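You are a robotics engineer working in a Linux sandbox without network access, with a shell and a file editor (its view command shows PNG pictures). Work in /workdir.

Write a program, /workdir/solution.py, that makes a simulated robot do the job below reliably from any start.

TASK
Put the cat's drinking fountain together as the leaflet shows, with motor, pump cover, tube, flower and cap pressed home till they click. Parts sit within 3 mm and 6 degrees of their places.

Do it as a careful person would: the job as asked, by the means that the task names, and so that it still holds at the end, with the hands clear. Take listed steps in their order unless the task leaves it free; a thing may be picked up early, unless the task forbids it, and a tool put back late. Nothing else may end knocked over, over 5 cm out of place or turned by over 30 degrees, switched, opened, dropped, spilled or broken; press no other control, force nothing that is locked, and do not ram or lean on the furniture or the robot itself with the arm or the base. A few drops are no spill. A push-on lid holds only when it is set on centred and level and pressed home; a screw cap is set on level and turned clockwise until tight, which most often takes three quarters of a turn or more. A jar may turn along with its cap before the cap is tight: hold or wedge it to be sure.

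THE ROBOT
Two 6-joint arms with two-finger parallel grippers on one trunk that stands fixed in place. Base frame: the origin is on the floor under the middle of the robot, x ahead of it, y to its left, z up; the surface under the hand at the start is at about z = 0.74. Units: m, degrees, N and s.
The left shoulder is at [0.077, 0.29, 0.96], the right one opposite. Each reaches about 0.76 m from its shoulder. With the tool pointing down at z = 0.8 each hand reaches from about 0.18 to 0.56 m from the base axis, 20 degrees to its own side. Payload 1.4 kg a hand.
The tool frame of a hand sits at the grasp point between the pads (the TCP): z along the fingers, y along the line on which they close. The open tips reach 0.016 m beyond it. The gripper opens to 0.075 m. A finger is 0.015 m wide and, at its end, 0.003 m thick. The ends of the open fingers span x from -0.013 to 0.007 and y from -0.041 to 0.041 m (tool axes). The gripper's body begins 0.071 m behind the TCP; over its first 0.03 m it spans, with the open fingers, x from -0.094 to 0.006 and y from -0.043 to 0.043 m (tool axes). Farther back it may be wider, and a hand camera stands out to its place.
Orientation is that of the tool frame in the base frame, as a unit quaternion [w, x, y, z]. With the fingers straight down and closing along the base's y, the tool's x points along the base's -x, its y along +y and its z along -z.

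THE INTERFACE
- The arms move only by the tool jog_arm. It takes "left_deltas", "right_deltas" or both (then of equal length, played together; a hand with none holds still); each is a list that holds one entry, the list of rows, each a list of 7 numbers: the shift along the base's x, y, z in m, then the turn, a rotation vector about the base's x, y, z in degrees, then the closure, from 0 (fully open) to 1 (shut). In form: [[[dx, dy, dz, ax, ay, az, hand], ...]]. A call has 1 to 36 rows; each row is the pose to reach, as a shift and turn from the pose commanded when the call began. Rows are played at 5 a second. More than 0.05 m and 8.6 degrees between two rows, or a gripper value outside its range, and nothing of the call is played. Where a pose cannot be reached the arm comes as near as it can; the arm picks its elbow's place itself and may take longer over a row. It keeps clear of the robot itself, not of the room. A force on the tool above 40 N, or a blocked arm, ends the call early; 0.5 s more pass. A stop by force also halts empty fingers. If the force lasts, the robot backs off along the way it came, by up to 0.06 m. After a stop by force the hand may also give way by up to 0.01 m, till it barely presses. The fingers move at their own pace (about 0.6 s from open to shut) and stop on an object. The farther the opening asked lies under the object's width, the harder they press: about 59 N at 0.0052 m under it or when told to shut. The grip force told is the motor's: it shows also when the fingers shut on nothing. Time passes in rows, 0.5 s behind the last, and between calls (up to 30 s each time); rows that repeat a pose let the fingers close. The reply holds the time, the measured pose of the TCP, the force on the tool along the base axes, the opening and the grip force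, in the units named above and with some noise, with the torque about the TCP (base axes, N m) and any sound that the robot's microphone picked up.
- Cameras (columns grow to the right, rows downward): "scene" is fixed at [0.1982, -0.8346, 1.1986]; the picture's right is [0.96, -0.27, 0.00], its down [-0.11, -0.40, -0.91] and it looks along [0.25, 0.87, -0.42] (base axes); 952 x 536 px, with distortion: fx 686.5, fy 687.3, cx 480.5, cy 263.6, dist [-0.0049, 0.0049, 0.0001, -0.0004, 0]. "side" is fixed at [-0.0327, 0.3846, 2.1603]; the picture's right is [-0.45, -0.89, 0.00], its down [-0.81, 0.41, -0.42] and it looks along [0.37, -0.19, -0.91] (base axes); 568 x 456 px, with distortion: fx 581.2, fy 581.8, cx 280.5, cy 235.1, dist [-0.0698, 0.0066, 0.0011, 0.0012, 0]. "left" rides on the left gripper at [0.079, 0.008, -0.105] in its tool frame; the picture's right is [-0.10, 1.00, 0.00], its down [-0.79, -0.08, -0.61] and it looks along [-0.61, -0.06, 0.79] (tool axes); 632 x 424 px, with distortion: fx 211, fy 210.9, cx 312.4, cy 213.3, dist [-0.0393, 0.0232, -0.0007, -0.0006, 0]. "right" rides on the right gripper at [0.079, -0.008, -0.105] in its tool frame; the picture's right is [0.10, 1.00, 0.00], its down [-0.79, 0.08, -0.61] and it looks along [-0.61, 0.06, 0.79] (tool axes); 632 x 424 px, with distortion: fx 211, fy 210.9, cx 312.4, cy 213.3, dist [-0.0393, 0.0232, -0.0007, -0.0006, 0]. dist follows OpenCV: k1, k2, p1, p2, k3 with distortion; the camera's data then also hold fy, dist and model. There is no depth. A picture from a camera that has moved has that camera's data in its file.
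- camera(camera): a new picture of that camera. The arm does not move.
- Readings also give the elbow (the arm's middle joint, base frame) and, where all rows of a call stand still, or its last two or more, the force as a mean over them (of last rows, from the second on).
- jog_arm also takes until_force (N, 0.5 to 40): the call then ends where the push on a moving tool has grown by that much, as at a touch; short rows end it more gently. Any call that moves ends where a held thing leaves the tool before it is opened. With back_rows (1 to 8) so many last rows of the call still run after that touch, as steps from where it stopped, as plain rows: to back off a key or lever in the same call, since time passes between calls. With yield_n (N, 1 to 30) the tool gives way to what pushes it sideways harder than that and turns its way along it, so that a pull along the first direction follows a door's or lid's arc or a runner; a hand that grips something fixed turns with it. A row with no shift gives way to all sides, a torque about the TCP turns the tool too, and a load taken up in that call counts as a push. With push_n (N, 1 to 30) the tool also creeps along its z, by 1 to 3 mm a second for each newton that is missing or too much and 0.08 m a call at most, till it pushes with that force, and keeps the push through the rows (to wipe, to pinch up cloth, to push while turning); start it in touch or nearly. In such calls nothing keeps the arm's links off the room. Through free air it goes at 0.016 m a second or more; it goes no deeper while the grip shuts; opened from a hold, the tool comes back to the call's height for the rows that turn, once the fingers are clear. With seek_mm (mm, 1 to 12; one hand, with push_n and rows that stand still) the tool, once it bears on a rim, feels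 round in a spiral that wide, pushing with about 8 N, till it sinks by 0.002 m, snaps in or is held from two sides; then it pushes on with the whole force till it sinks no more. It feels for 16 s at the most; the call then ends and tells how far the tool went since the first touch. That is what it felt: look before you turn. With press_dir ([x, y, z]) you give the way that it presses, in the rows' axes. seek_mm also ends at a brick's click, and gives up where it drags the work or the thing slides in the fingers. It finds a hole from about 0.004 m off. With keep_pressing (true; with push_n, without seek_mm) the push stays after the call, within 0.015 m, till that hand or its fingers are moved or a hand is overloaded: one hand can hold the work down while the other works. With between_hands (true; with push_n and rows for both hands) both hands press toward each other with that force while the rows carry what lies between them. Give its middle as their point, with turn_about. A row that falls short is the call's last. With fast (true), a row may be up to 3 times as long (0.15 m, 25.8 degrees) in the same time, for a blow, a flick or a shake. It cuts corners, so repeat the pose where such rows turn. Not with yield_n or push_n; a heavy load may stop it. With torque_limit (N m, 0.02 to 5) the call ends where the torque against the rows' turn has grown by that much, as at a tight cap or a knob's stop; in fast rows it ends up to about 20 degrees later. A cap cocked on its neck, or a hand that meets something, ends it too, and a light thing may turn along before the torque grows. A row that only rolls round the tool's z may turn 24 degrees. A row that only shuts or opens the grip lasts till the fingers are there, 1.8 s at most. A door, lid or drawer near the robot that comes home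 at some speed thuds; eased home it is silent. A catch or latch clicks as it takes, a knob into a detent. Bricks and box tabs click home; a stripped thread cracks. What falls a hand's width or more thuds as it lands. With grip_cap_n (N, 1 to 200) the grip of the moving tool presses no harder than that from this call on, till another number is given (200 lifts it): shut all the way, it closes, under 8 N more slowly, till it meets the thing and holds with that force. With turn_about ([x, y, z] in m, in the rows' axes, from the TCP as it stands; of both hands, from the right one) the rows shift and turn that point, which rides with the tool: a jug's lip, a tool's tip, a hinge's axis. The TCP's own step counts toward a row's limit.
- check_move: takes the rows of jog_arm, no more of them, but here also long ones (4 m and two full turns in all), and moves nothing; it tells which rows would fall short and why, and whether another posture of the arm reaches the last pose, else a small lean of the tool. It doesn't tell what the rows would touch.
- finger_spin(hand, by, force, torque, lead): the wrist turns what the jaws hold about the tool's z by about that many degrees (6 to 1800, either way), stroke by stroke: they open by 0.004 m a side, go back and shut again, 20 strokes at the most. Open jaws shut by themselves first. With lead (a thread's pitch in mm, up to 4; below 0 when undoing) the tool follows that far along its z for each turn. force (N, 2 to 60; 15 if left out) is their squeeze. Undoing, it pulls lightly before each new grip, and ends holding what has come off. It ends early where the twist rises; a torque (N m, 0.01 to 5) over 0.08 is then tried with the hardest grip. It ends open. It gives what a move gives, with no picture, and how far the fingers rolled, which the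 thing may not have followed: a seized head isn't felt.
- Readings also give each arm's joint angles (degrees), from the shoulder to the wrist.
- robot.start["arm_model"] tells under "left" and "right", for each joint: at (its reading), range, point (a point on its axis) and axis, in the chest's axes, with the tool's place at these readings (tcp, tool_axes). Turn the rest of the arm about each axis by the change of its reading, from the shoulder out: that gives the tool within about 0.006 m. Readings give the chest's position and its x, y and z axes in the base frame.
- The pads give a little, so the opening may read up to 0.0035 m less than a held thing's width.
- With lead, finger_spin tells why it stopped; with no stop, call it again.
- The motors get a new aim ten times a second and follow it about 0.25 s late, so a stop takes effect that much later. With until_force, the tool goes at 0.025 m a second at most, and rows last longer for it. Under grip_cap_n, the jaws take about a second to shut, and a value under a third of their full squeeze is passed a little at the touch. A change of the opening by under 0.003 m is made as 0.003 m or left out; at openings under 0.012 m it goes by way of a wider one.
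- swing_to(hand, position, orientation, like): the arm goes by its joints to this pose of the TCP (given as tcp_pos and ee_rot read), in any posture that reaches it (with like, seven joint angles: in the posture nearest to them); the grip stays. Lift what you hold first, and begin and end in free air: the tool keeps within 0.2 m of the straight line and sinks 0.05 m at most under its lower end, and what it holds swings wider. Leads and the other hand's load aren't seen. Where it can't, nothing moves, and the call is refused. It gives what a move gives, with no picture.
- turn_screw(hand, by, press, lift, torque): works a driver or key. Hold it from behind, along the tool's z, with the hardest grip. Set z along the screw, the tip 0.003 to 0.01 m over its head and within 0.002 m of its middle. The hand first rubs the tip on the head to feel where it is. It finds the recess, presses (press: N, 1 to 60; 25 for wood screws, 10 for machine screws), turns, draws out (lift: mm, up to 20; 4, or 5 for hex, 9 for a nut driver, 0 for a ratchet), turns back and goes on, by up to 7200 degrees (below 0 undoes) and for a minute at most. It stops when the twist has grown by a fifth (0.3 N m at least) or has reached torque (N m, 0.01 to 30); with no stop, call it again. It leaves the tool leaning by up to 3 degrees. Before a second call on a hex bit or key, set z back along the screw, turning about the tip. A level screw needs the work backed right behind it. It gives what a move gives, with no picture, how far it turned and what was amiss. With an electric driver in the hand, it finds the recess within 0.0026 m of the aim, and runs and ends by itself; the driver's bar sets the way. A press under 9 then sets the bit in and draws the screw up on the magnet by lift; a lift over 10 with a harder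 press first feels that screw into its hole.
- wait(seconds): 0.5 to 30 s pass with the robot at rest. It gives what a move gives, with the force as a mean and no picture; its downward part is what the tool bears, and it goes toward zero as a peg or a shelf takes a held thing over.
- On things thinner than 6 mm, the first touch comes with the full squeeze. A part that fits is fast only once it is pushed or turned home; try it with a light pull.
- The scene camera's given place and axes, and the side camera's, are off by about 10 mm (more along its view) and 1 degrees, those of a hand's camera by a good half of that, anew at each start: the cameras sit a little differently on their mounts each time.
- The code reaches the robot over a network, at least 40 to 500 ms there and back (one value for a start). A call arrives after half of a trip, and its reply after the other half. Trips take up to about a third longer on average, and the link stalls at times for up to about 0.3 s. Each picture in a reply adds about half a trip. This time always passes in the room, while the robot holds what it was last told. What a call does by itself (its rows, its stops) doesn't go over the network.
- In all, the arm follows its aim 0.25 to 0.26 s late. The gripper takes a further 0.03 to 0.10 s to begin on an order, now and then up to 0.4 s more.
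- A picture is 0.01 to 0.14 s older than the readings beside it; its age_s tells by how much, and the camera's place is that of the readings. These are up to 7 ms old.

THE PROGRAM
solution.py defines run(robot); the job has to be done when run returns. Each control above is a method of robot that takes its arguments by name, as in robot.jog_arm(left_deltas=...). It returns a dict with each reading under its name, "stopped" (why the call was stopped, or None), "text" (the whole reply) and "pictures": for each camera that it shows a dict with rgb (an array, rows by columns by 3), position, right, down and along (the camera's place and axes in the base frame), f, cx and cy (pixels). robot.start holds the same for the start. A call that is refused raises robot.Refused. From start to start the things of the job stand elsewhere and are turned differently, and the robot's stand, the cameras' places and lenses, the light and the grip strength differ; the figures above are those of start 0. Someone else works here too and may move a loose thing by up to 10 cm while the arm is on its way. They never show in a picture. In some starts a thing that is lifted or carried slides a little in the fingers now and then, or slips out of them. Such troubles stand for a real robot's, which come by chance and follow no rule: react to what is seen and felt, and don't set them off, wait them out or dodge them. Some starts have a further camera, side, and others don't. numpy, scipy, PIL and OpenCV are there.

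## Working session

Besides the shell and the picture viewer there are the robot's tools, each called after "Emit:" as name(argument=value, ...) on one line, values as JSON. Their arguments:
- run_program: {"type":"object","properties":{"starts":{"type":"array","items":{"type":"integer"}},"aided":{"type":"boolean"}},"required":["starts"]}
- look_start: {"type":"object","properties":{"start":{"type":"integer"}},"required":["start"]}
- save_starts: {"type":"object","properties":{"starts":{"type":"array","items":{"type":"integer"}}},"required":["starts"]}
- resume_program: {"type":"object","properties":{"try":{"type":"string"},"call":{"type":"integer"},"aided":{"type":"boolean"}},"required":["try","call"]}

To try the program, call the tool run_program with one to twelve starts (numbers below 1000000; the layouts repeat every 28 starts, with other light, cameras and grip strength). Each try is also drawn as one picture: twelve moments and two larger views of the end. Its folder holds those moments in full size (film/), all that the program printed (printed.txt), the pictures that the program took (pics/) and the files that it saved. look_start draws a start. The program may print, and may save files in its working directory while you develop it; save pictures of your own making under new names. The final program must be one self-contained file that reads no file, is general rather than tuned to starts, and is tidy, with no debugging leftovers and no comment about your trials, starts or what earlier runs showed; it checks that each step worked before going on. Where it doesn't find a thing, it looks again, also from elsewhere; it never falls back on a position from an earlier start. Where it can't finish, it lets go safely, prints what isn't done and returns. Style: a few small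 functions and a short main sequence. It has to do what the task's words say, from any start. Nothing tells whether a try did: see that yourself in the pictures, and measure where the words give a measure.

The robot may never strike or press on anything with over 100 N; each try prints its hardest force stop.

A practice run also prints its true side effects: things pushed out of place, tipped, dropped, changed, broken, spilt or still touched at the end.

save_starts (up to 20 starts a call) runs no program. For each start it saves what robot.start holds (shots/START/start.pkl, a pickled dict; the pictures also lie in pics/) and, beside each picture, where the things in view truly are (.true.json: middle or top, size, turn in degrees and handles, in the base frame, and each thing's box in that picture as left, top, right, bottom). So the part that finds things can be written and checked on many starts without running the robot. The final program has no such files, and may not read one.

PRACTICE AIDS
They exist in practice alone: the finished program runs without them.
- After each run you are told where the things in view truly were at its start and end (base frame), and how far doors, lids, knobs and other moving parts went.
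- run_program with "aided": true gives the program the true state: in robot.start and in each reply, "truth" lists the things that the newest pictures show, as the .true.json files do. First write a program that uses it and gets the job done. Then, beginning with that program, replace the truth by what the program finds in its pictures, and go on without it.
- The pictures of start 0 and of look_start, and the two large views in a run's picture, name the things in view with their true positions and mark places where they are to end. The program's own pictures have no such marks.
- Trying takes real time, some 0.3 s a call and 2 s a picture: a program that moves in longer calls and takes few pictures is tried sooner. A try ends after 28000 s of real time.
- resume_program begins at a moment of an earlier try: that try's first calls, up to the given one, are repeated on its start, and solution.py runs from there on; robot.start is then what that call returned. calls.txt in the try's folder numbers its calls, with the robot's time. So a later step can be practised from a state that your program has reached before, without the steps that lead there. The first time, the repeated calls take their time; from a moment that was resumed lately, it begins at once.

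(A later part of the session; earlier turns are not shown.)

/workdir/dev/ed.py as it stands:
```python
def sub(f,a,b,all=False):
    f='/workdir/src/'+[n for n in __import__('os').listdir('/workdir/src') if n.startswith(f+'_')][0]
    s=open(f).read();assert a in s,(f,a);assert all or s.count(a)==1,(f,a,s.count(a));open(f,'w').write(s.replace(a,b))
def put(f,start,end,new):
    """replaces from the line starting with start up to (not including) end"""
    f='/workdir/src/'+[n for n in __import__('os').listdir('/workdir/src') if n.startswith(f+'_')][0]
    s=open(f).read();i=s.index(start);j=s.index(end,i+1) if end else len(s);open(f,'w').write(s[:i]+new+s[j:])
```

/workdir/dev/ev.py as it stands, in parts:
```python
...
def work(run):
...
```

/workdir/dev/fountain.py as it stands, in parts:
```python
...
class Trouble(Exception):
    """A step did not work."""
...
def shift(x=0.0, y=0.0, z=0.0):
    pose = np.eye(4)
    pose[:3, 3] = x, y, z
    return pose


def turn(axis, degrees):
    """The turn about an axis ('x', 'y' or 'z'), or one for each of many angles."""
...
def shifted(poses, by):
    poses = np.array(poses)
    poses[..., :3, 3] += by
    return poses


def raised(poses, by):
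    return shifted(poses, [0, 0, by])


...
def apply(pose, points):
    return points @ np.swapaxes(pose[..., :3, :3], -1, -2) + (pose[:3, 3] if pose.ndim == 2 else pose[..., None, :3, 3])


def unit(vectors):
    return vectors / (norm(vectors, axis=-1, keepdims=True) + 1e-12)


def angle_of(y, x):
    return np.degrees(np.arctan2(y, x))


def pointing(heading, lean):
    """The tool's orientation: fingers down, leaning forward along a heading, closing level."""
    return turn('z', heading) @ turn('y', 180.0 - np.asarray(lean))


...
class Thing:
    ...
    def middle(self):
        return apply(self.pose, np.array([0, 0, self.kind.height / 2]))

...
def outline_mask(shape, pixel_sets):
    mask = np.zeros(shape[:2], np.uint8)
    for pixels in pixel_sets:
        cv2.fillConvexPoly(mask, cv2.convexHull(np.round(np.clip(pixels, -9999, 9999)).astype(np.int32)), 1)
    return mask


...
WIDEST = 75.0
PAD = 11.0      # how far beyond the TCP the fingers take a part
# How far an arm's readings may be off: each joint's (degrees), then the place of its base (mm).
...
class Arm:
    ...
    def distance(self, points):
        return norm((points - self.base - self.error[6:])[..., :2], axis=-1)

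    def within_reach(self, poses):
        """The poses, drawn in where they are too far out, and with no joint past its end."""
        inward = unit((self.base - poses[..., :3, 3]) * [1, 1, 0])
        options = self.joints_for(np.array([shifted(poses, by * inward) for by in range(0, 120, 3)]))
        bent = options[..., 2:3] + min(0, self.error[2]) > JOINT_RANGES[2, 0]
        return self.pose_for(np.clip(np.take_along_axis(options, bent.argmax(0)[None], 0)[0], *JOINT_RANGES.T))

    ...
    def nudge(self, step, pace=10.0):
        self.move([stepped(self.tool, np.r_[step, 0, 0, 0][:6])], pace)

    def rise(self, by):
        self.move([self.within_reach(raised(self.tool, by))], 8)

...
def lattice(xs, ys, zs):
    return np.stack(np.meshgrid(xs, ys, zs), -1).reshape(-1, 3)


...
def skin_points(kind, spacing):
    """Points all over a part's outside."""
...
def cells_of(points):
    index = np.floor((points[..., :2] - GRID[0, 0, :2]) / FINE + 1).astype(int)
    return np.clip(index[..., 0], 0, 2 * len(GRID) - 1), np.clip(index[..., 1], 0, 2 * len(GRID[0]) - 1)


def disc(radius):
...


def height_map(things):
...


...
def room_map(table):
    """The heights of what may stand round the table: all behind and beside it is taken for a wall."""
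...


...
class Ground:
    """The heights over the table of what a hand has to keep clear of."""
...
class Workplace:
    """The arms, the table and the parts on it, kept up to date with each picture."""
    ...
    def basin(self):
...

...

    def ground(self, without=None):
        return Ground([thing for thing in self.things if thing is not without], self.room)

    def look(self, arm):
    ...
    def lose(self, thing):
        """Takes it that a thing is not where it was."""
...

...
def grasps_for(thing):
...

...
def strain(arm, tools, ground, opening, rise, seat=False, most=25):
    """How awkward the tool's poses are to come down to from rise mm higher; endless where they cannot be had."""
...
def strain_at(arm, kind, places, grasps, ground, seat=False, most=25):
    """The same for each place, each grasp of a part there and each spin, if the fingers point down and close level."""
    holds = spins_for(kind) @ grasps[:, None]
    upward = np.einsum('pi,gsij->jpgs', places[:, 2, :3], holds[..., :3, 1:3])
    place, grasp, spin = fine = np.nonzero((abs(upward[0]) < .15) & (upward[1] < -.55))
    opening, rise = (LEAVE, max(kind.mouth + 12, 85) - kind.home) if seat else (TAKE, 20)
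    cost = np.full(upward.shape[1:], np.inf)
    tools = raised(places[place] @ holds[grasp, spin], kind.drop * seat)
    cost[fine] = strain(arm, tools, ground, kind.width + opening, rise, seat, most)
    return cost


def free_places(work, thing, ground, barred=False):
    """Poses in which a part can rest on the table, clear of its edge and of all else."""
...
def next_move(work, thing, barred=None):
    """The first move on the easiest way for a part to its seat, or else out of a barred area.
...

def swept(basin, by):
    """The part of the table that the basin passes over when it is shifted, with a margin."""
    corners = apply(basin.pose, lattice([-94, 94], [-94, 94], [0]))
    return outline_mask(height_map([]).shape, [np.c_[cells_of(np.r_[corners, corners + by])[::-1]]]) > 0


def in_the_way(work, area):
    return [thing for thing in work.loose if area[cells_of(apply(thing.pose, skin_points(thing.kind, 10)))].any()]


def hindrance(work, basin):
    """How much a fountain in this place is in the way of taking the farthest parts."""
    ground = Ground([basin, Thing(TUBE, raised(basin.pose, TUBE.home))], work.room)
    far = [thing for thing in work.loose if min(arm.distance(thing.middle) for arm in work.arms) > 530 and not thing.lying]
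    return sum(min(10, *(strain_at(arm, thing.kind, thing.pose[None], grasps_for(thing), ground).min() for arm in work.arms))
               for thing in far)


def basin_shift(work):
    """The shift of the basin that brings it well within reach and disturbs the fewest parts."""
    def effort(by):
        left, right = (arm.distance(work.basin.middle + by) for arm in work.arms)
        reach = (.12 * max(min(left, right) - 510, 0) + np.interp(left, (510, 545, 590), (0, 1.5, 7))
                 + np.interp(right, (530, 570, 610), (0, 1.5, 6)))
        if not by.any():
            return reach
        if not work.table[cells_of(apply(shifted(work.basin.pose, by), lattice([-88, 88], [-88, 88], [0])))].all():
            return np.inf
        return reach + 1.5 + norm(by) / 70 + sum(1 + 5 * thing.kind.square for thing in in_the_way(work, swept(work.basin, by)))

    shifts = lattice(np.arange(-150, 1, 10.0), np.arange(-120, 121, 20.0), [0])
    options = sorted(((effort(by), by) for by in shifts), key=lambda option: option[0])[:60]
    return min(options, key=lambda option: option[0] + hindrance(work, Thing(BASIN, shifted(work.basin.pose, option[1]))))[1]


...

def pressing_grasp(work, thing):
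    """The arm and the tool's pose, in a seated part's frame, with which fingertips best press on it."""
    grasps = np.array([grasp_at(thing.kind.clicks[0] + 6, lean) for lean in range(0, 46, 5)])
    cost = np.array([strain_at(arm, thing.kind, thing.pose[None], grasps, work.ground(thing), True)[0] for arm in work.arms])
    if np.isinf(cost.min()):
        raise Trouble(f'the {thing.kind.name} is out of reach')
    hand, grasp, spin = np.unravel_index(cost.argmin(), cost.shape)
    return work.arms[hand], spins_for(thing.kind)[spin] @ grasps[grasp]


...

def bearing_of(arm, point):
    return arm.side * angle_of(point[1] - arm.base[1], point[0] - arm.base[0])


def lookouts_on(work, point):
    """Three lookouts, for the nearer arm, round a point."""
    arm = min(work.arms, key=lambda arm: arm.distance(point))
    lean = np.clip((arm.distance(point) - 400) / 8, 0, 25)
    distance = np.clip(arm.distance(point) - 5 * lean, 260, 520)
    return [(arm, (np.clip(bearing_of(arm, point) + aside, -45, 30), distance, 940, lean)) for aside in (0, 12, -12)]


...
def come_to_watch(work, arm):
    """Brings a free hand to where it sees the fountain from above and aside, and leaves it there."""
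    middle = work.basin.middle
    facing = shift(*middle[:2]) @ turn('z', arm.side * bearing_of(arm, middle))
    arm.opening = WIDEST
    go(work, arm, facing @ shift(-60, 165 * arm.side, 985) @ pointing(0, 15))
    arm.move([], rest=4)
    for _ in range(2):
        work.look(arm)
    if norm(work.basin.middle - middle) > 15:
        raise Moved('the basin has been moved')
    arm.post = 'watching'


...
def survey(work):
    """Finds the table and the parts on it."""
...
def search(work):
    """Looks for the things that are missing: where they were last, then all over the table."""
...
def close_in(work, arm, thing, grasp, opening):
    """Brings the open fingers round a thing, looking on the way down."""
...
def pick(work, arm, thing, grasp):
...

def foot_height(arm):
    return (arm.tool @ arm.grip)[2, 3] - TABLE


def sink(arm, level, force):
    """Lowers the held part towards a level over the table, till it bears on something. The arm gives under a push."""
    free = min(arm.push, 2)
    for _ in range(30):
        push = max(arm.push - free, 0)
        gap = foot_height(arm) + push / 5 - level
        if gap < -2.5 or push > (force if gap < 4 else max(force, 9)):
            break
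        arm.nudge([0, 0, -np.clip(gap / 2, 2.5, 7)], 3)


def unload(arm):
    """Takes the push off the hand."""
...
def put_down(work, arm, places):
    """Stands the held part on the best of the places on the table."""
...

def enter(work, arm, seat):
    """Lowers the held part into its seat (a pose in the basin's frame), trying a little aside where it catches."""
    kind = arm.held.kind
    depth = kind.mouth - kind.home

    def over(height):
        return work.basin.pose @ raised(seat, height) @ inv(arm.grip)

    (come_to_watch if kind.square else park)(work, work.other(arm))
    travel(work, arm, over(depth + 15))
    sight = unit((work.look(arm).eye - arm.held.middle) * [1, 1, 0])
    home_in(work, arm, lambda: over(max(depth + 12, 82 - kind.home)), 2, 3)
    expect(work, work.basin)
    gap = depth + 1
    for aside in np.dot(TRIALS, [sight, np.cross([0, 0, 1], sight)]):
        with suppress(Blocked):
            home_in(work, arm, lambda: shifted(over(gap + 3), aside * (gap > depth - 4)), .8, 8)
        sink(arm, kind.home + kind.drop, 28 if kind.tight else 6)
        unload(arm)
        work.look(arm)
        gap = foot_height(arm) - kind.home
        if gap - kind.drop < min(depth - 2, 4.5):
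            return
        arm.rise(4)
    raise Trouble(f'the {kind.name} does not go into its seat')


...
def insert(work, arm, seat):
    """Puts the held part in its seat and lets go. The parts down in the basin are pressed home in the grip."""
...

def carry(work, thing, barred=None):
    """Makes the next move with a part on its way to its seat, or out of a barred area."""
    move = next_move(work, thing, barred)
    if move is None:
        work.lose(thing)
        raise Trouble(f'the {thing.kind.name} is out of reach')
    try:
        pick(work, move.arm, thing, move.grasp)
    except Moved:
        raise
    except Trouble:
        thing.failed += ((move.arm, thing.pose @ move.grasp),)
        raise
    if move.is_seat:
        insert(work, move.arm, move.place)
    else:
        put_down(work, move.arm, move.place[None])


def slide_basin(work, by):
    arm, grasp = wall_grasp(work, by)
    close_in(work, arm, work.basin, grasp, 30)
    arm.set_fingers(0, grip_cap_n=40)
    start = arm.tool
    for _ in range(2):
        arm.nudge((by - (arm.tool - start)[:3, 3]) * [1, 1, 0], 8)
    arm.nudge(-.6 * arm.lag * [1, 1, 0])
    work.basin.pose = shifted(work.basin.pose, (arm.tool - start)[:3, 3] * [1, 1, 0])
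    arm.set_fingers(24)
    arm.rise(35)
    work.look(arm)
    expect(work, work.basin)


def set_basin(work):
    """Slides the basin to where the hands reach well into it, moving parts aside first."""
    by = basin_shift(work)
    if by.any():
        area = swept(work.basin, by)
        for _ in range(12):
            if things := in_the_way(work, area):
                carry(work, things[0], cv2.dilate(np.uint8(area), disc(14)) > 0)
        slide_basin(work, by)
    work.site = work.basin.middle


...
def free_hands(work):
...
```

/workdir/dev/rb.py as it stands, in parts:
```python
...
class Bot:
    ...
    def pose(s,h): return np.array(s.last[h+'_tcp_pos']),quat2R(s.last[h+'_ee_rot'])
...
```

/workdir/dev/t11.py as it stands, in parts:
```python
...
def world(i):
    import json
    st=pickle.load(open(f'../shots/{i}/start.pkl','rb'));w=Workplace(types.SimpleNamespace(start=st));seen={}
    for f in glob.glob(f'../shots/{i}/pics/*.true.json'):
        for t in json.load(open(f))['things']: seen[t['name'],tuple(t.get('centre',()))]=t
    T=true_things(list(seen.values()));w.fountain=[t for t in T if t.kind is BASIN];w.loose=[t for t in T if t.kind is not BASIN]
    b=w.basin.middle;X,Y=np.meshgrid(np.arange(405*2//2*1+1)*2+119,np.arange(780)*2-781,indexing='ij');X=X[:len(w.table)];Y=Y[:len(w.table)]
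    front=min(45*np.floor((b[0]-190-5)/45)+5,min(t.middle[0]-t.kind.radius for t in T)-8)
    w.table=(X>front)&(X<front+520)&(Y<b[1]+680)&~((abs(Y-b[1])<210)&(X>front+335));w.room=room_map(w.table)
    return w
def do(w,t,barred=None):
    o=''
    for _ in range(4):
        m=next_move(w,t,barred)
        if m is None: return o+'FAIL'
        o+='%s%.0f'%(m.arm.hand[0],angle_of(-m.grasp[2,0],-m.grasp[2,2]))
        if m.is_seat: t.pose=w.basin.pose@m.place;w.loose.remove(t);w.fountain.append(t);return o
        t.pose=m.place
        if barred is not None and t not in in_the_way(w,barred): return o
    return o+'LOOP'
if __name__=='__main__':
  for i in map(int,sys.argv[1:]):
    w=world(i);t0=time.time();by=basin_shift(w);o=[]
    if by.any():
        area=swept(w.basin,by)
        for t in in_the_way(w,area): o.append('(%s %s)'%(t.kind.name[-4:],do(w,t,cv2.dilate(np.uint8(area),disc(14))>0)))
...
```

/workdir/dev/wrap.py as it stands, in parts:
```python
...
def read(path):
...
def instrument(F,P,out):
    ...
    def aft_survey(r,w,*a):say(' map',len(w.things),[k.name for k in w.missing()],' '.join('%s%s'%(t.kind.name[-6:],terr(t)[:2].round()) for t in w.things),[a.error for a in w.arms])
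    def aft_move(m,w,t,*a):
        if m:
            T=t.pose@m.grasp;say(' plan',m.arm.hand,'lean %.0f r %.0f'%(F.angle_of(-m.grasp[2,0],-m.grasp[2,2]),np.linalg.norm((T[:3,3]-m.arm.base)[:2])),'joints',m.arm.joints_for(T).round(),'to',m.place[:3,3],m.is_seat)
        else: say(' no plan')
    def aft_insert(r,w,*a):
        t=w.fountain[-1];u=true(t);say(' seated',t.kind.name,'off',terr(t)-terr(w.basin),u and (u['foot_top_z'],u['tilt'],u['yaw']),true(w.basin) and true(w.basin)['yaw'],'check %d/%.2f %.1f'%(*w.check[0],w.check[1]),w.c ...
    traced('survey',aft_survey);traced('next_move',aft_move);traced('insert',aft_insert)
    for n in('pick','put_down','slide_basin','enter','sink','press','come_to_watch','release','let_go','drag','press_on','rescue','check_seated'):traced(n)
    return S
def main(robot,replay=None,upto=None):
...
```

View /workdir/v/a.png

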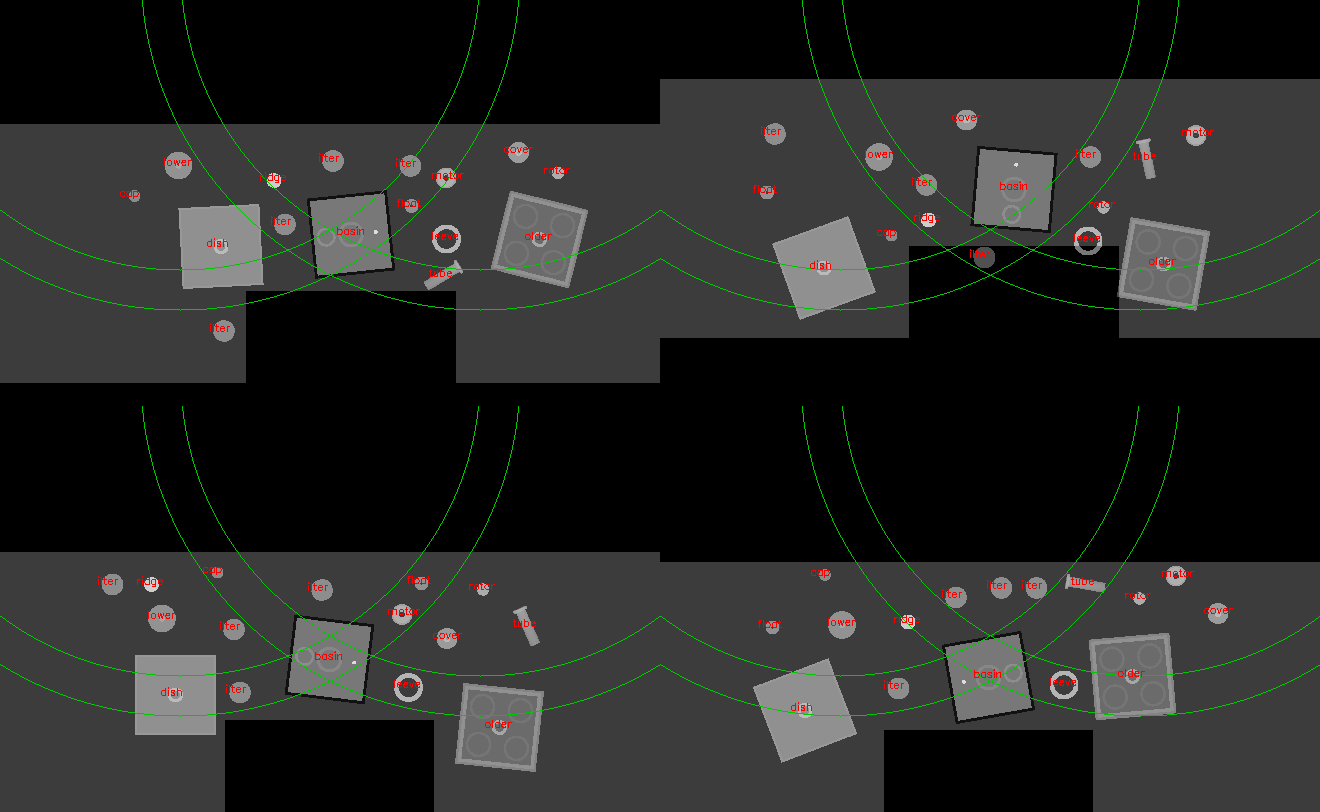

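```bash
cd /workdir/dev; cat > t15.py <<'E'
from t11 import *
for i in(8,21):
    w=world(i);print(i,w.basin.middle,'front',np.argmax(w.table[:,390])*2+120)
    for by in lattice([0,-40,-80,-120,-160,-200],[-100,0,100],[0]):
        b=Thing(BASIN,shifted(w.basin.pose,by));g=Ground([b,Thing(TUBE,raised(b.pose,TUBE.home)),Thing(HOLDER,raised(b.pose,HOLDER.home))],w.room)
        ok=w.table[cells_of(apply(b.pose,lattice([-88,88],[-88,88],[0])))].all()
        g0=Ground([b,Thing(TUBE,raised(b.pose,TUBE.home)),Thing(SLEEVE,raised(b.pose,SLEEVE.home))],w.room)
        seat=[min(strain_at(a,k,(b.pose@shift(*k.seats[0],k.home))[None],grasps_for(Thing(k,np.eye(4))),g0,True).min() for a in w.arms) for k in(CARTRIDGE,FLOAT)]
        print(by,ok,[round(a.distance(b.middle)) for a in w.arms],'hind %.1f'%hindrance(w,b),[t.kind.name[-4:] for t in in_the_way(w,swept(w.basin,by))],np.round(seat,1),np.round([min(strain_at(a,t.kind,t.pose[None],grasps_for(t),g).min() for a in w.arms) for t in w.loose if t.kind is FILTER],1))
E
python t15.py | cut -c1-150
```

```text
8 [497.   46.  774.8] front 278
[   0 -100    0] True [562, 501] hind 11.1 ['idge', 'lter'] [4.7 0.9] [inf  0. inf  0.]
[ -40 -100    0] True [532, 467] hind 11.1 ['idge', 'lter', 'over'] [4.4 0.9] [inf  0. 17.  0.]
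[ -80 -100    0] True [503, 434] hind 11.1 ['lter', 'over'] [4.4 0.9] [inf  0. 17.  0.]
[-120 -100    0] True [475, 401] hind 11.1 ['lter', 'over'] [4.4 0.9] [ 0.2  0.  17.   0. ]
[-160 -100    0] False [449, 370] hind 11.1 ['lter', 'over'] [4.4 2.1] [ 0.  0. 17.  0.]
[-200 -100    0] False [426, 342] hind 11.1 ['over'] [4.5 6.7] [ 0.  0. 17.  0.]
[0 0 0] True [505, 557] hind 11.1 [] [5.3 0.9] [ 0.  0. inf  0.]
[-40   0   0] True [471, 527] hind 11.1 ['over'] [4.4 0.9] [ 0.   0.  17.3  0. ]
[-80   0   0] True [438, 497] hind 11.1 ['over'] [4.4 0.9] [ 0.   0.  17.3  0. ]
[-120    0    0] True [406, 469] hind 11.1 ['over'] [4.4 0.9] [ 0.  0. 17.  0.]
[-160    0    0] False [376, 443] hind 11.1 ['over'] [4.4 2.1] [ 0.  0. 17.  0.]
[-200    0    0] False [347, 419] hind 11.1 ['over'] [4.4 5.6] [ 0.  0. 17.  0.]
[  0 100   0] True [463, 624] hind 20.6 ['otor', 'eeve', 'lter'] [4.4 0.8] [ 0.   0.  17.3  inf]
[-40 100   0] True [426, 597] hind 20.6 ['otor', 'eeve', 'lter'] [4.4 0.8] [ 0.   0.  17.3  inf]
[-80 100   0] True [389, 571] hind 19.0 ['otor', 'lter'] [4.4 0.8] [ 0.   0.  17.3  inf]
[-120  100    0] True [352, 547] hind 19.0 ['lter'] [4.4 0.8] [ 0.  0. 17. inf]
[-160  100    0] False [317, 525] hind 11.4 ['lter'] [4.4 2. ] [ 0.   0.  17.   3.1]
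[-200  100    0] False [283, 505] hind 11.1 ['lter'] [4.4 6.6] [ 0.  0. 17.  0.]
21 [661.   -5.  774.8] front 432
[   0 -100    0] True [725, 632] hind 11.6 ['lter'] [inf inf] [ 0. inf  0.  0.]
[ -40 -100    0] True [692, 594] hind 11.6 ['idge', 'lter', 'lter'] [inf inf] [0.4 inf 0.  0. ]
[ -80 -100    0] True [660, 556] hind 11.6 ['idge', 'lter', 'lter'] [inf inf] [inf inf 0.1 0. ]
[-120 -100    0] True [629, 519] hind 3.3 ['idge', 'lter', 'lter'] [5.9 6.9] [inf 1.7 0.2 0. ]
[-160 -100    0] False [599, 482] hind 2.2 ['idge', 'lter', 'lter'] [2.9 1.6] [inf 0.6 0.3 0. ]
[-200 -100    0] False [570, 446] hind 2.1 ['idge', 'lter', 'lter'] [1.7 1.1] [inf 0.5 0.5 0. ]
[0 0 0] True [674, 669] hind 2.1 [] [inf inf] [0.  0.5 0.  0. ]
[-40   0   0] True [639, 634] hind 2.1 [] [inf inf] [0.2 0.5 0.1 0. ]
[-80   0   0] True [604, 599] hind 2.1 ['lter', 'lter', 'lter'] [8.1 inf] [inf 0.5 5.4 0.3]
[-120    0    0] True [570, 564] hind 2.1 ['lter', 'lter', 'lter'] [2.9 inf] [inf 0.5 inf 1.2]
[-160    0    0] False [536, 531] hind 2.1 ['lter', 'lter', 'lter'] [1.1 2.8] [inf 0.5 inf 2.8]
[-200    0    0] False [504, 498] hind 2.1 ['lter', 'lter', 'lter'] [0.6 1.4] [inf 0.5 inf inf]
[  0 100   0] True [635, 719] hind 11.6 ['eeve'] [inf inf] [0.  0.5 0.  0. ]
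[-40 100   0] True [597, 686] hind 11.6 ['eeve'] [inf inf] [0.  0.5 0.  0.1]
[-80 100   0] True [560, 654] hind 11.6 ['eeve', 'lder', 'lter', 'lter', 'tube'] [3.8 inf] [0.  0.5 0.5 2.1]
[-120  100    0] True [523, 622] hind 11.6 ['eeve', 'lder', 'lter', 'lter', 'lter', 'tube'] [1.3 inf] [0.  0.5 inf inf]
[-160  100    0] False [486, 592] hind 2.2 ['eeve', 'lder', 'lter', 'lter', 'lter', 'tube'] [0.7 4.7] [0.  0.5 inf inf]
[-200  100    0] False [450, 563] hind 2.2 ['eeve', 'lter', 'lter', 'lter', 'tube'] [0.6 3.4] [0.  0.5 inf inf]
```

```bash
cd /workdir/dev; cat stub.py; python - <<'E'
from ed import *
sub('i',"np.nonzero((abs(upward[0]) < .15) & (upward[1] < -.55))","np.nonzero((abs(upward[0]) < slant) & (upward[1] < -.55))")
sub('i',"    place, grasp, spin = fine","    slant = np.where(places[:, 2, 2] > .6, .15, .55)[:, None, None]\n    place, grasp, spin = fine")
put('i','def swept','def in_the_way','''def swept(thing, by, margin):
    """The part of the table that a thing passes over when it is shifted, with a margin."""
    points = apply(thing.pose, skin_points(thing.kind, 10))
    area = outline_mask(height_map([]).shape, [np.c_[cells_of(np.r_[points, points + by])[::-1]]])
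    return cv2.dilate(area, disc(margin)) > 0


''')
put('i','def hindrance','def basin_shift','''def hindrance(work, basin):
    """How awkward a fountain in this place makes it to take the farthest parts, and to get at the seats by its wall."""
    ground = Ground([basin] + [Thing(kind, raised(basin.pose, kind.home)) for kind in (SLEEVE, TUBE)], work.room)
    far = [thing for thing in work.loose if work.nearest(thing.middle).distance(thing.middle) > 530 and not thing.lying]
    seated = [Thing(kind, basin.pose @ shift(*kind.seats[0], kind.home)) for kind in (CARTRIDGE, FLOAT)]
    return sum(min(15, *(strain_at(arm, thing.kind, thing.pose[None], grasps_for(thing), ground, thing in seated).min()
                         for arm in work.arms)) for thing in far + seated)


''')
sub('i',"""        return reach + 1.5 + norm(by) / 70 + sum(1 + 5 * thing.kind.square for thing in in_the_way(work, swept(work.basin, by)))
""","""        aside = in_the_way(work, swept(work.basin, by, 14))
        return reach + 1.5 + norm(by) / 70 + sum(1 + 5 * thing.kind.square for thing in aside)
""")
sub('i',"def pressing_grasp",'''def dragging_grasp(work, arm, thing):
    """The pose of the shut fingers, in a far part's frame, from which they best come down on its top."""
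    top = apply(thing.pose, skin_points(thing.kind, 10))[:, 2].max()
    spot = shift(*thing.middle[:2], top + 6) @ turn('z', arm.heading(thing.middle)) @ shift(-45 * thing.kind.square)
    tools = np.array([spot @ pointing(0, lean) @ turn('z', roll) @ shift(z=-TIP) for lean in range(20, 66, 5) for roll in (-90, 90)])
    cost = strain(arm, tools, work.ground(thing), 0, 20)
    if np.isinf(cost.min()):
        work.lose(thing)
        raise Trouble(f'the {thing.kind.name} is out of reach')
    return inv(thing.pose) @ tools[cost.argmin()]


def pressing_grasp''')
sub('e',"PAD = 11.0      # how far beyond the TCP the fingers take a part","PAD, TIP = 11.0, 16.0       # how far beyond the TCP the fingers take a part, and where they end")
sub('e',"    def within_reach",'''    def heading(self, point):
        return angle_of(point[1] - self.base[1], point[0] - self.base[0])

    def within_reach''')
put('j','def bearing_of','def lookouts_on','')
sub('j',"    arm = min(work.arms, key=lambda arm: arm.distance(point))\n","    arm = work.nearest(point)\n")
sub('j',"np.clip(bearing_of(arm, point) + aside","np.clip(arm.side * arm.heading(point) + aside")
sub('j',"arm.side * bearing_of(arm, middle)","arm.heading(middle)")
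sub('h',"    def ground(self",'''    def nearest(self, point):
        return min(self.arms, key=lambda arm: arm.distance(point))

    def ground(self''')
put('j','def foot_height','def sink','''def foot_height(arm):
    """How high over the table the held part's foot is, or else the fingertips."""
    return (arm.tool @ (arm.grip if arm.held else shift(z=TIP)))[2, 3] - TABLE


''')
sub('j',"def enter(",'''def drag(work, arm, thing, way):
    """Bears on a part with the shut fingers and draws it nearer."""
    close_in(work, arm, thing, dragging_grasp(work, arm, thing), 0)
    start, level = arm.tool, 3 if thing.kind.square else foot_height(arm) - 10
    for _ in range(4):
        sink(arm, level, 7)
        arm.nudge(25 * way, 6)
    unload(arm)
    thing.pose = shifted(thing.pose, (arm.tool - start)[:3, 3] * [1, 1, 0])
    arm.rise(45)
    work.look(arm)


def enter(''')
put('k','def carry','    try:','''def carry(work, thing, barred=None):
    """Makes the next move with a part on its way to its seat, or out of a barred area."""
    move = next_move(work, thing, barred)
    if move is None:
        if barred is not None:
            raise Trouble(f'the {thing.kind.name} is in the way')
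        return fetch(work, thing)
''')
sub('k',"def slide_basin",'''def clear(work, thing, by, margin):
    """Carries the other parts out of the way along which a thing is to be shifted."""
    for _ in range(12):
        if others := [other for other in in_the_way(work, swept(thing, by, margin)) if other is not thing]:
            carry(work, others[0], swept(thing, by, margin + 14))


def fetch(work, thing):
    """Makes room in front of a part that cannot be taken, and drags it nearer if it still cannot."""
    arm = work.nearest(thing.middle)
    way = unit((arm.base - thing.middle) * [1, 1, 0])
    clear(work, thing, (110 if thing.kind.square else 230) * way, max(14, 60 - thing.kind.radius))
    if next_move(work, thing) is None:
        drag(work, arm, thing, way)


def slide_basin''')
put('k',"        area = swept(work.basin, by)","        slide_basin(work, by)","        clear(work, work.basin, by, 14)\n")
s=open('t11.py').read()
s=s.replace(";w.room=room_map(w.table)","|(cv2.dilate(height_map(w.things),disc(14))>0);w.room=room_map(w.table)").replace("w.table=(X>front)&(X<front+520)&(Y<b[1]+680)&~((abs(Y-b[1])<210)&(X>front+335))","w.table=((X>front)&(X<front+520)&(Y<b[1]+680)&~((abs(Y-b[1])<210)&(X>front+335)))")
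s=s.replace("area=swept(w.basin,by)","area=swept(w.basin,by,14)")
s=s.replace("        if m is None: return o+'FAIL'\n","""        if m is None:
            if barred is not None:return o+'FAIL'
            a=w.nearest(t.middle);way=unit((a.base-t.middle)*[1,1,0]);by=(110 if t.kind.square else 230)*way;mg=max(14,60-t.kind.radius)
            for u in in_the_way(w,swept(t,by,mg)):
                if u is not t:o+='[%s %s]'%(u.kind.name[-4:],do(w,u,swept(t,by,mg+14)))
            if next_move(w,t) is None:
                try:T=t.pose@dragging_grasp(w,a,t)
                except Trouble:w.loose.append(t);return o+'FAIL'
                o+='DRAG%.0f'%np.degrees(np.arccos(-T[2,2]));t.pose=shifted(t.pose,100*way)
            continue
""")
open('t11.py','w').write(s)
E
(python t11.py 0 1 2 3 4 5 6 7 8 9 10 11 12 13 > o1.txt & python t11.py 14 15 16 17 18 19 20 21 22 23 24 25 26 27 >o2.txt; wait); cat o1.txt o2.txt | sed 's/otor://g;s/over://;s/eeve://;s/idge:/c:/;s/loat:/f:/;s/lder:/H:/;s/lter://g;s/dish:/D:/;s/ower://;s/cap://;s/ \+/ /g'
```

```text
import sys
sys.path.insert(0,'/workdir/dev')
import wrap
def run(robot): wrap.main(robot)
0 10s [-70. -20.] [474, 511] (otor r10) r15 l35l10 l10 l10 tube:l95r-45l15 c:r20 f:r10l10 H:l15 r10 r15 r35l5 l20 D:r20 r20 r20
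1 9s [-120. 80.] [520, 498] (eeve l20) (idge r10) (otor l10) (over r15) l15 l15 r10 l15 tube:l90r-45r15 c:r10 f:r15l15 H:l20 r10 r5 r30 l35 D:r20 r15 r15
2 7s [-110. 20.] [499, 482] (loat l10) (idge r10) (otor r10) r10 r10 l10 l15 tube:l-45l15 c:r10 f:l10 H:l25 r15 r15 r10 l25 D:r20 r15 r15
3 15s [-120. 0.] [483, 530] (lter l10) l10 l10 l10 l15 tube:[loat l0][lter l0]DRAG25l110l-55l15 c:r15 f:l10 H:l20 l10 [dish r20]DRAG60r35l5 r20 l10 D:r20 r20 r20
4 8s [-110. 20.] [506, 525] l10 l30 l10 l15 tube:l-45l15 c:r25l10 f:l20 H:l35 r10 r10 l20 r20 D:r35 r20 r20
5 7s [-60. 0.] [485, 511] (idge r10) (lter r10) l15 l10 l10 l10 tube:l90r-45r15 c:r10 f:l20 H:l15 l15 r15 r20 r25 D:r20 l15 r20
6 7s [-90. 0.] [517, 429] (eeve l10) l15 l15 l15 l15 tube:l-50r15 c:r10 f:l25 H:l20 r5 r5 r20 l35 D:r40r10 r10 r10
7 7s [-90. 0.] [479, 504] (lter r10) l5 l10 l10 l10 tube:l-100l-45l15 c:r10 f:l10 H:l20 r10 r15 l10 l20 D:r15 r15 r15
8 8s [-120. 40.] [382, 499] l10 l10 l10 l30 tube:l100r-45l10 c:r20 f:r10 H:l25 r5 r10 r40l10 l-5 D:r30 r15 r15
9 10s [-110. -20.] [489, 484] (lter r10) l15 l10 l10 l15 tube:l110r-45r15 c:r10 f:r20l10 H:l15 r15 r10 r10 l15 D:r40r15 r15 r20
10 10s [-110. 60.] [516, 578] (lter l20) (otor l10) l15 l15 l15 l40l15 tube:l105l-55l15 c:r25 f:l25 H:DRAG35l30 r15 r45l10 r25 l20 D:r40 r30 r30
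11 9s [-110. 60.] [530, 476] (eeve l25) (idge l10) (lter r15) l15 l20 l30 l20 tube:l-55l20 c:r15 f:r20 H:l30 r35r5 r15 r10 r20 D:r50r15 r15 r15
12 6s [0. 0.] [421, 484] l5 l10 l10 l10 tube:r-45l10 c:r10 f:l35l10 H:l10 l10 r10 r30 l10 D:r15 r15 r25
13 6s [-110. 20.] [517, 413] (otor r10) r10 r10 l15 l15 tube:r-45r10 c:r10 f:l10 H:l20 r10 r10 r5 l25 D:r15 r10 r10
14 8s [-120. -20.] [422, 520] (loat l10) (otor r10) r15 l10 l10 l10 tube:l95l-55l10 c:r10 f:l10 H:l20 r10 r20 r30 l20 D:r20 r20 r20
15 9s [-110. 20.] [497, 473] (lter r20) l10 l35r10 l15 l10 tube:r-45r10 c:r10 f:r15l10 H:l15 r10 r10 r35 r20 D:r20 r15 r15
16 10s [-100. 0.] [510, 540] (over l10) l15 l15 l15 l15 tube:l-120r-45l15 c:r10 f:l30l20 H:l20 r25 r15 r25 l25 D:r45r25 l20 r25
17 6s [-30. 20.] [497, 495] l25 l10 l10 l10 tube:l-45l15 c:r10 f:r10l10 H:l15 l5 r10 r10 l15 D:r15 r15 l15
18 7s [-110. 0.] [527, 415] (lter r5) (otor r10) r10 r10 l15 r15 tube:l-45r10 c:r10 f:r10l15 H:l20 r5 r15 r10 r10 D:r30 r10 r10
19 7s [0. 0.] [439, 547] l10 l10 l10 l10 tube:l-45l10 c:l20 f:l20 H:l15 l10 r15 r35 l10 D:r25 r25 r25
20 9s [-130. 0.] [461, 540] (otor l10) (idge r10) (lter l10) l10 l10 l10 l10 tube:l-95l-45l10 c:r15 f:l10 H:l35l15 l5 r20 r25 l5 D:r30 r25 r25
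21 8s [-120. -100.] [629, 519] (idge r10) (lter r10) (lter l10) l15r15 l10r15 l15r15 l40r20 tube:l-55r20 c:r20 f:r20 H:l40 r5 r45r10 l35 r25 D:r45r20 r20 r20
22 7s [-40. 0.] [509, 535] r20 l35l15 l15 l15 tube:l-55l15 c:r20 f:l35l10 H:l15 r10 r20 r40l15 l20 D:r20 r25 r25
23 8s [-100. 20.] [513, 455] (ower l10) l15 r10 l15 l15 tube:l95r-45r10 c:r35r10 f:r20 H:l25 r10 r15 r25 l30 D:r10 l20 r10
24 8s [-100. 0.] [545, 471] (ower l10) l20 l20 l20 l20 tube:l-45r10 c:r10 f:r20 H:l45l25 r10 r25 r5 l35 D:r35r15 l25 r15
25 10s [-130. 0.] [504, 448] (idge r10) (lter r10) r5 l15 l10 l15 tube:l100r-45r10 c:r10 f:r10l10 H:l15 r10 r10 l15 l25 D:r15 r10 r10
26 11s [-120. 60.] [513, 588] (otor l10) (eeve l10) (tube l110) l15 l15 l15 l15 tube:l100l-55l15 c:r10l15 f:r25 H:l25 r20 r30 r30 l40l20 D:r35 r10l20 r10l20
27 9s [0. 0.] [451, 665] l20 l10 l10 l10 tube:l-55l10 c:l20 f:r10l5 H:l15 r10l5 l15 l10 l20 D:r15l10 l30 l10
```

```bash
cd /workdir/dev; python -c "import lab"; python mock.py 0 3 2>&1 | tail -5; sed -i "s/'check_seated')/'check_seated','fetch','clear','search')/" wrap.py; sed -i "s/,'search')/)/" wrap.py; cat > ../solution.py <<'E'
import sys
sys.path.insert(0,'/workdir/dev')
import wrap,fountain as F
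def probe(robot):
    w=F.Workplace(robot);F.survey(w);F.search(w)
    t=max(w.loose,key=lambda t:w.nearest(t.middle).distance(t.middle))
    for _ in range(3):
        try:
            F.free_hands(w);F.search(w)
            t=max([u for u in w.loose if u.kind is t.kind],key=lambda t:w.nearest(t.middle).distance(t.middle))
            m=F.next_move(w,t)
            if m is None:F.fetch(w,t)
            else:
                F.pick(w,m.arm,t,m.grasp);F.put_down(w,m.arm,F.free_places(w,t,w.ground(t)));break
        except F.Trouble as e:print(e)
def run(robot):
    F.run=probe;wrap.main(robot)
E
```

```text
The fountain is put together.
0 409 calls 14s
The fountain is put together.
3 448 calls 18s
```

Emit:
run_program(starts=[3,10], aided=true)

```text
start 3: the program ran to its end; ended at 222 s after 114 calls; force stops 0; side effects: none; picture: runs/020_start3/film.png
truly, at the start (base frame, m): fountain basin middle [0.587, 0.04, 0.775], turned -84.0 degrees; pump rotor middle [0.464, 0.454, 0.754], turned 142.0 degrees; pump sleeve middle [0.596, 0.231, 0.756], turned 24.0 degrees; level float middle [0.53, 0.161, 0.749], turned 53.0 degrees; mineral cartridge middle [0.479, -0.114, 0.761], turned -117.0 degrees; filter holder middle [0.597, 0.417, 0.753], turned -104.0 degrees; carbon filter middle [0.44, 0.004, 0.748], turned -31.0 degrees; carbon filter middle [0.78, -0.214, 0.748], turned -7.0 degrees; carbon filter middle [0.567, -0.092, 0.748], turned -102.0 degrees; carbon filter middle [0.45, 0.159, 0.748], turned 106.0 degrees; drinking dish middle [0.611, -0.22, 0.757], turned -87.0 degrees; pump motor middle [0.474, 0.23, 0.755], turned 68.0 degrees; pump cover middle [0.423, 0.375, 0.757], turned -58.0 degrees; riser tube middle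 [0.67, 0.224, 0.752], turned -59.0 degrees; flower spout middle [0.449, -0.305, 0.753], turned 172.0 degrees; bubbler cap middle [0.51, -0.393, 0.748], turned 48.0 degrees
truly, at the end (base frame, m): fountain basin middle [0.587, 0.04, 0.775], turned -84.0 degrees; pump rotor middle [0.464, 0.454, 0.754], turned 142.0 degrees; pump sleeve middle [0.596, 0.231, 0.756], turned 24.0 degrees; level float middle [0.53, 0.161, 0.749], turned 53.0 degrees; mineral cartridge middle [0.479, -0.114, 0.761], turned -117.0 degrees; filter holder middle [0.597, 0.417, 0.753], turned -104.0 degrees; carbon filter middle [0.44, 0.004, 0.748], turned -31.0 degrees; carbon filter middle [0.622, -0.167, 0.748], turned 7.0 degrees; carbon filter middle [0.567, -0.092, 0.748], turned -102.0 degrees; carbon filter middle [0.45, 0.159, 0.748], turned 106.0 degrees; drinking dish middle [0.485, -0.496, 0.757], turned -105.0 degrees; pump motor middle [0.474, 0.23, 0.755], turned 68.0 degrees; pump cover middle [0.423, 0.375, 0.757], turned -58.0 degrees; riser tube middle [0.67, 0.224, 0.752], turned -59.0 degrees; flower spout middle [0.449, -0.305, 0.753], turned 172.0 degrees; bubbler cap middle [0.51, -0.393, 0.748], turned 48.0 degrees
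calls 114 real 163 cpu 26

start 10: the program ran to its end; ended at 242 s after 114 calls; force stops 0; side effects: none; picture: runs/020_start10/film.png
truly, at the start (base frame, m): fountain basin middle [0.625, -0.003, 0.775], turned -97.0 degrees; pump rotor middle [0.485, 0.304, 0.754], turned 71.0 degrees; pump sleeve middle [0.681, 0.155, 0.756], turned 82.0 degrees; level float middle [0.473, 0.181, 0.749], turned 41.0 degrees; mineral cartridge middle [0.475, -0.359, 0.761], turned -180.0 degrees; filter holder middle [0.761, 0.337, 0.753], turned 84.0 degrees; carbon filter middle [0.565, -0.194, 0.748], turned -116.0 degrees; carbon filter middle [0.691, -0.182, 0.748], turned -97.0 degrees; carbon filter middle [0.475, -0.437, 0.748], turned -62.0 degrees; carbon filter middle [0.486, -0.018, 0.748], turned 179.0 degrees; drinking dish middle [0.696, -0.311, 0.757], turned 90.0 degrees; pump motor middle [0.535, 0.142, 0.755], turned 153.0 degrees; pump cover middle [0.583, 0.232, 0.757], turned 118.0 degrees; riser tube middle [0.559, 0.393, 0.752], turned 24.0 degrees; flower spout middle [0.543, -0.338, 0.753], turned -46.0 degrees; bubbler cap middle [0.451, -0.227, 0.748], turned -89.0 degrees
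truly, at the end (base frame, m): fountain basin middle [0.625, -0.003, 0.775], turned -97.0 degrees; pump rotor middle [0.446, 0.302, 0.755], turned 70.0 degrees; pump sleeve middle [0.681, 0.155, 0.756], turned 82.0 degrees; level float middle [0.473, 0.181, 0.749], turned 41.0 degrees; mineral cartridge middle [0.475, -0.359, 0.761], turned -180.0 degrees; filter holder middle [0.819, 0.358, 0.753], turned 83.0 degrees; carbon filter middle [0.565, -0.194, 0.748], turned -116.0 degrees; carbon filter middle [0.691, -0.182, 0.748], turned -97.0 degrees; carbon filter middle [0.475, -0.437, 0.748], turned -62.0 degrees; carbon filter middle [0.486, -0.018, 0.748], turned 179.0 degrees; drinking dish middle [0.696, -0.311, 0.757], turned 90.0 degrees; pump motor middle [0.535, 0.142, 0.755], turned 153.0 degrees; pump cover middle [0.454, 0.531, 0.757], turned 163.0 degrees; riser tube middle [0.484, 0.477, 0.752], turned 29.0 degrees; flower spout middle [0.543, -0.338, 0.753], turned -46.0 degrees; bubbler cap middle [0.451, -0.227, 0.748], turned -89.0 degrees
something has been moved
something has been moved
calls 114 real 176 cpu 28
```

```bash
cd /workdir/dev; ./q 020_start3 62 100 120 | grep -v "^#.* @" | cut -c1-110 | head -48; grep -v " jog \| look " ../runs/020_start10/trace.txt | cut -c1-150
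```

```text
#62 r sink [773.6 -212.2 765.7] L[-8.1 -0.9 -16.1] F 5.0 w 0.0 
#63 r sink [774.3 -211.8 765.2] L[-8.8 -1.3 -18.1] F 5.4 w 0.0 
#64 r sink [775.2 -211.6 764.7] L[-9.7 -1.5 -20.1] F 6.0 w 0.0 
#65 r sink [777. -211.7 764.1] L[-11.4 -1.4 -22.1] F 6.2 w 0.0 
#66 r sink [777.8 -211.2 764.] L[-12.2 -1.9 -24.5] F 6.4 w 0.0 
#67 r sink [779.5 -210.9 763.9] L[-13.8 -2.2 -26.9] F 6.2 w 0.0 
#68 r sink [779.9 -211.3 763.3] L[-14.2 -1.8 -28.9] F 7.4 w 0.0 
#69 r sink [781. -210.4 762.7] L[-15.3 -2.7 -30.8] F 7.4 w 0.0 
#70 r sink [781.8 -210.4 762.3] L[-16.1 -2.7 -32.9] F 8.1 w 0.0 
#71 r sink [782.3 -210.7 762.1] L[-16.5 -2.4 -35.2] F 8.2 w 0.0 
#72 r sink [783.8 -210.4 761.6] L[-17.9 -2.7 -37.3] F 8.6 w 0.0 
#73 r drag [761.2 -213.4 762.] L[-20.1 -2.7 -37.7] F 5.1 w 0.0 
#73 SINK right 13.19846791981547 7
#74 r sink [761. -213.2 761.1] L[-19.9 -2.9 -39.3] F 8.4 w 0.0 
#75 r sink [761.3 -213.5 760.6] L[-20.1 -2.6 -41.4] F 9.7 w 0.0 
#76 r drag [738.8 -215.9 760.5] L[-22.4 -3.2 -41.3] F 6.2 w 0.0 
#76 SINK right 13.19846791981547 7
#77 r sink [738.7 -216.3 759.8] L[-22.3 -2.8 -43.1] F 7.9 w 0.0 
#78 r sink [738.7 -215.6 759.1] L[-22.3 -3.5 -44.9] F 10.1 w 0.0 
#79 r drag [715.9 -219.2 758.9] L[-24.2 -2.9 -44.8] F 6.6 w 0.0 
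#79 SINK right 13.19846791981547 7
#80 r sink [715.5 -218.9 758.] L[-23.8 -3.2 -46.4] F 10.2 w 0.0 
#81 r drag [692. -222. 757.9] L[-25.1 -3. -46.3] F 7.1 w 0.0 
#82 r unload [690.5 -221.9 758.3] L[-23.6 -3.1 -43.5] F 6.6 w 0.0 
#83 r unload [689.4 -221.9 759.1] L[-22.6 -3.1 -41.2] F 6.3 w 0.0 
#84 r unload [688.9 -222.5 759.9] L[-22.2 -2.5 -39.1] F 6.0 w 0.0 
#85 r unload [687.6 -222.6 760.3] L[-21. -2.4 -36.7] F 6.7 w 0.0 
#86 r drag [666.8 -224. 769.2] L[-0.9 -0.9 -0.1] F -1.7 w 0.0 
#87 NEXT_MOVE filter[693.1 -222.2 748.4]
#87 plan right lean 35 r 632 joints [8. 74. 40. 29. 95. 6.] to [-38. -38. 62.] True
#87 PICK right filter[693.1 -222.2 748.4] [-6.3 0. 23.5]
#89 r travel [687.9 -223.3 813.6] L[-1.8 0.2 -2.2] F 0.4 w 0.0 
#90 r set_fingers [687.9 -223.3 813.4] L[0. 0. 0.2] F 0.2 w 57.6 
#92 r steer [682.1 -220.1 785.3] L[2.2 0.4 3.5] F -0.4 w 57.6 
#93 r steer [685.7 -219.6 790.1] L[1. 0.3 1.9] F 0.0 w 57.6 
#95 r steer [684.5 -219.2 765.7] L[1.1 -0.1 -0.2] F 0.9 w 57.6 
#97 r set_fingers [684.5 -219.7 764.6] L[1.2 0.3 1.5] F 0.1 w 40.2 
#98 r pick [685.1 -219.4 784.7] L[0.5 -0. 1.4] F -0.5 w 40.2 e[-8.9 1.8 1.7] f18.4/20 t0.3/0
#99 PUT_DOWN right [624. -136. 740.]
#100 r travel [617.5 -165.2 818.8] L[0.9 -0.3 1.2] F 0.0 w 40.2 e[-10. 1.9 -1.] f55.2/55 t0.4/0
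#0 SURVEY 
#26   follow rotor [484.3 311.2 754.5] -> [484.3 311.2 754.5] False true off [ 0.7 -7.2 -0.5]
#26  map 16 [] basin[-0. -0.]  cover[-1. -5.] motor[-0. -2.] flower[0. 0.] float[ 0. -2.] filter[0. 1.] dish[-0.  0.] cap[-0.  0.] sleeve[-1. -4.] fil
#26 NEXT_MOVE  filter holder[761.9 339.9 753.3]
#26  no plan
#26 FETCH  filter holder[761.9 339.9 753.3]
#26 CLEAR  filter holder[761.9 339.9 753.3] [-109.8   -6.2    0. ] 14
#26 NEXT_MOVE  pump cover[584.2 236.6 757. ] 
#26  plan left lean 15 r 525 joints [ 7. 65. 53. 46. 88. -6.] to [456. 536. 740.] False
#26 PICK  left pump cover[584.2 236.6 757. ] [-2.8  0.7 25. ]
#38 PUT_DOWN  left [456. 536. 740.]
#44 SINK left 0.0 3
#49 RELEASE  left 56
#52 NEXT_MOVE  tube[558.6 398.5 751.8] 
#52  plan left lean 110 r 521 joints [-11.  62.  59.  42.  93.  13.] to [451.2 461.  754.3] False
#52 PICK  left tube[558.6 398.5 751.8] [-10.3   0.   50.2]
#62 PUT_DOWN  left [451.2 461.  754.3]
#69 SINK left 14.289544097394469 3
#73 RELEASE  left 34
#76 NEXT_MOVE  filter holder[761.7 341.2 753.2]
#76  no plan
#76 DRAG  left filter holder[761.7 341.2 753.2] [-1.  -0.1  0. ]
#80   follow filter holder [761.7 341.2 753.2] -> [839.3 359.2 753.5] True true off [-1.3 -1.2 -0.5]
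#80 TROUBLE Moved something has been moved
#80 NEXT_MOVE  filter holder[839.3 359.2 753.5]
#80  no plan
#80 FETCH  filter holder[839.3 359.2 753.5]
#80 CLEAR  filter holder[839.3 359.2 753.5] [-109.7   -8.3    0. ] 14
#80 NEXT_MOVE  filter holder[839.3 359.2 753.5]
#80  no plan
#80 DRAG  left filter holder[839.3 359.2 753.5] [-1.  -0.1  0. ]
#87 SINK left 3 7
#100 SINK left 3 7
#102 SINK left 3 7
#104 SINK left 3 7
#111   follow filter holder [756.3 356.3 753.5] -> [756.3 356.3 753.5] False true off [62.7  1.7 -0.5]
#111 NEXT_MOVE  filter holder[756.3 356.3 753.5]
#111  plan left lean 50 r 690 joints [-7. 86. 24. 20. 80. -7.] to [ 0.  0. 59.] True
#111 PICK  left filter holder[756.3 356.3 753.5] [ 0.   8.4 24.9]
#114   follow filter holder [756.3 356.3 753.5] -> [821.7 360.1 754. ] True true off [-2.7 -2.1 -1. ]
#114 TROUBLE Moved something has been moved
```

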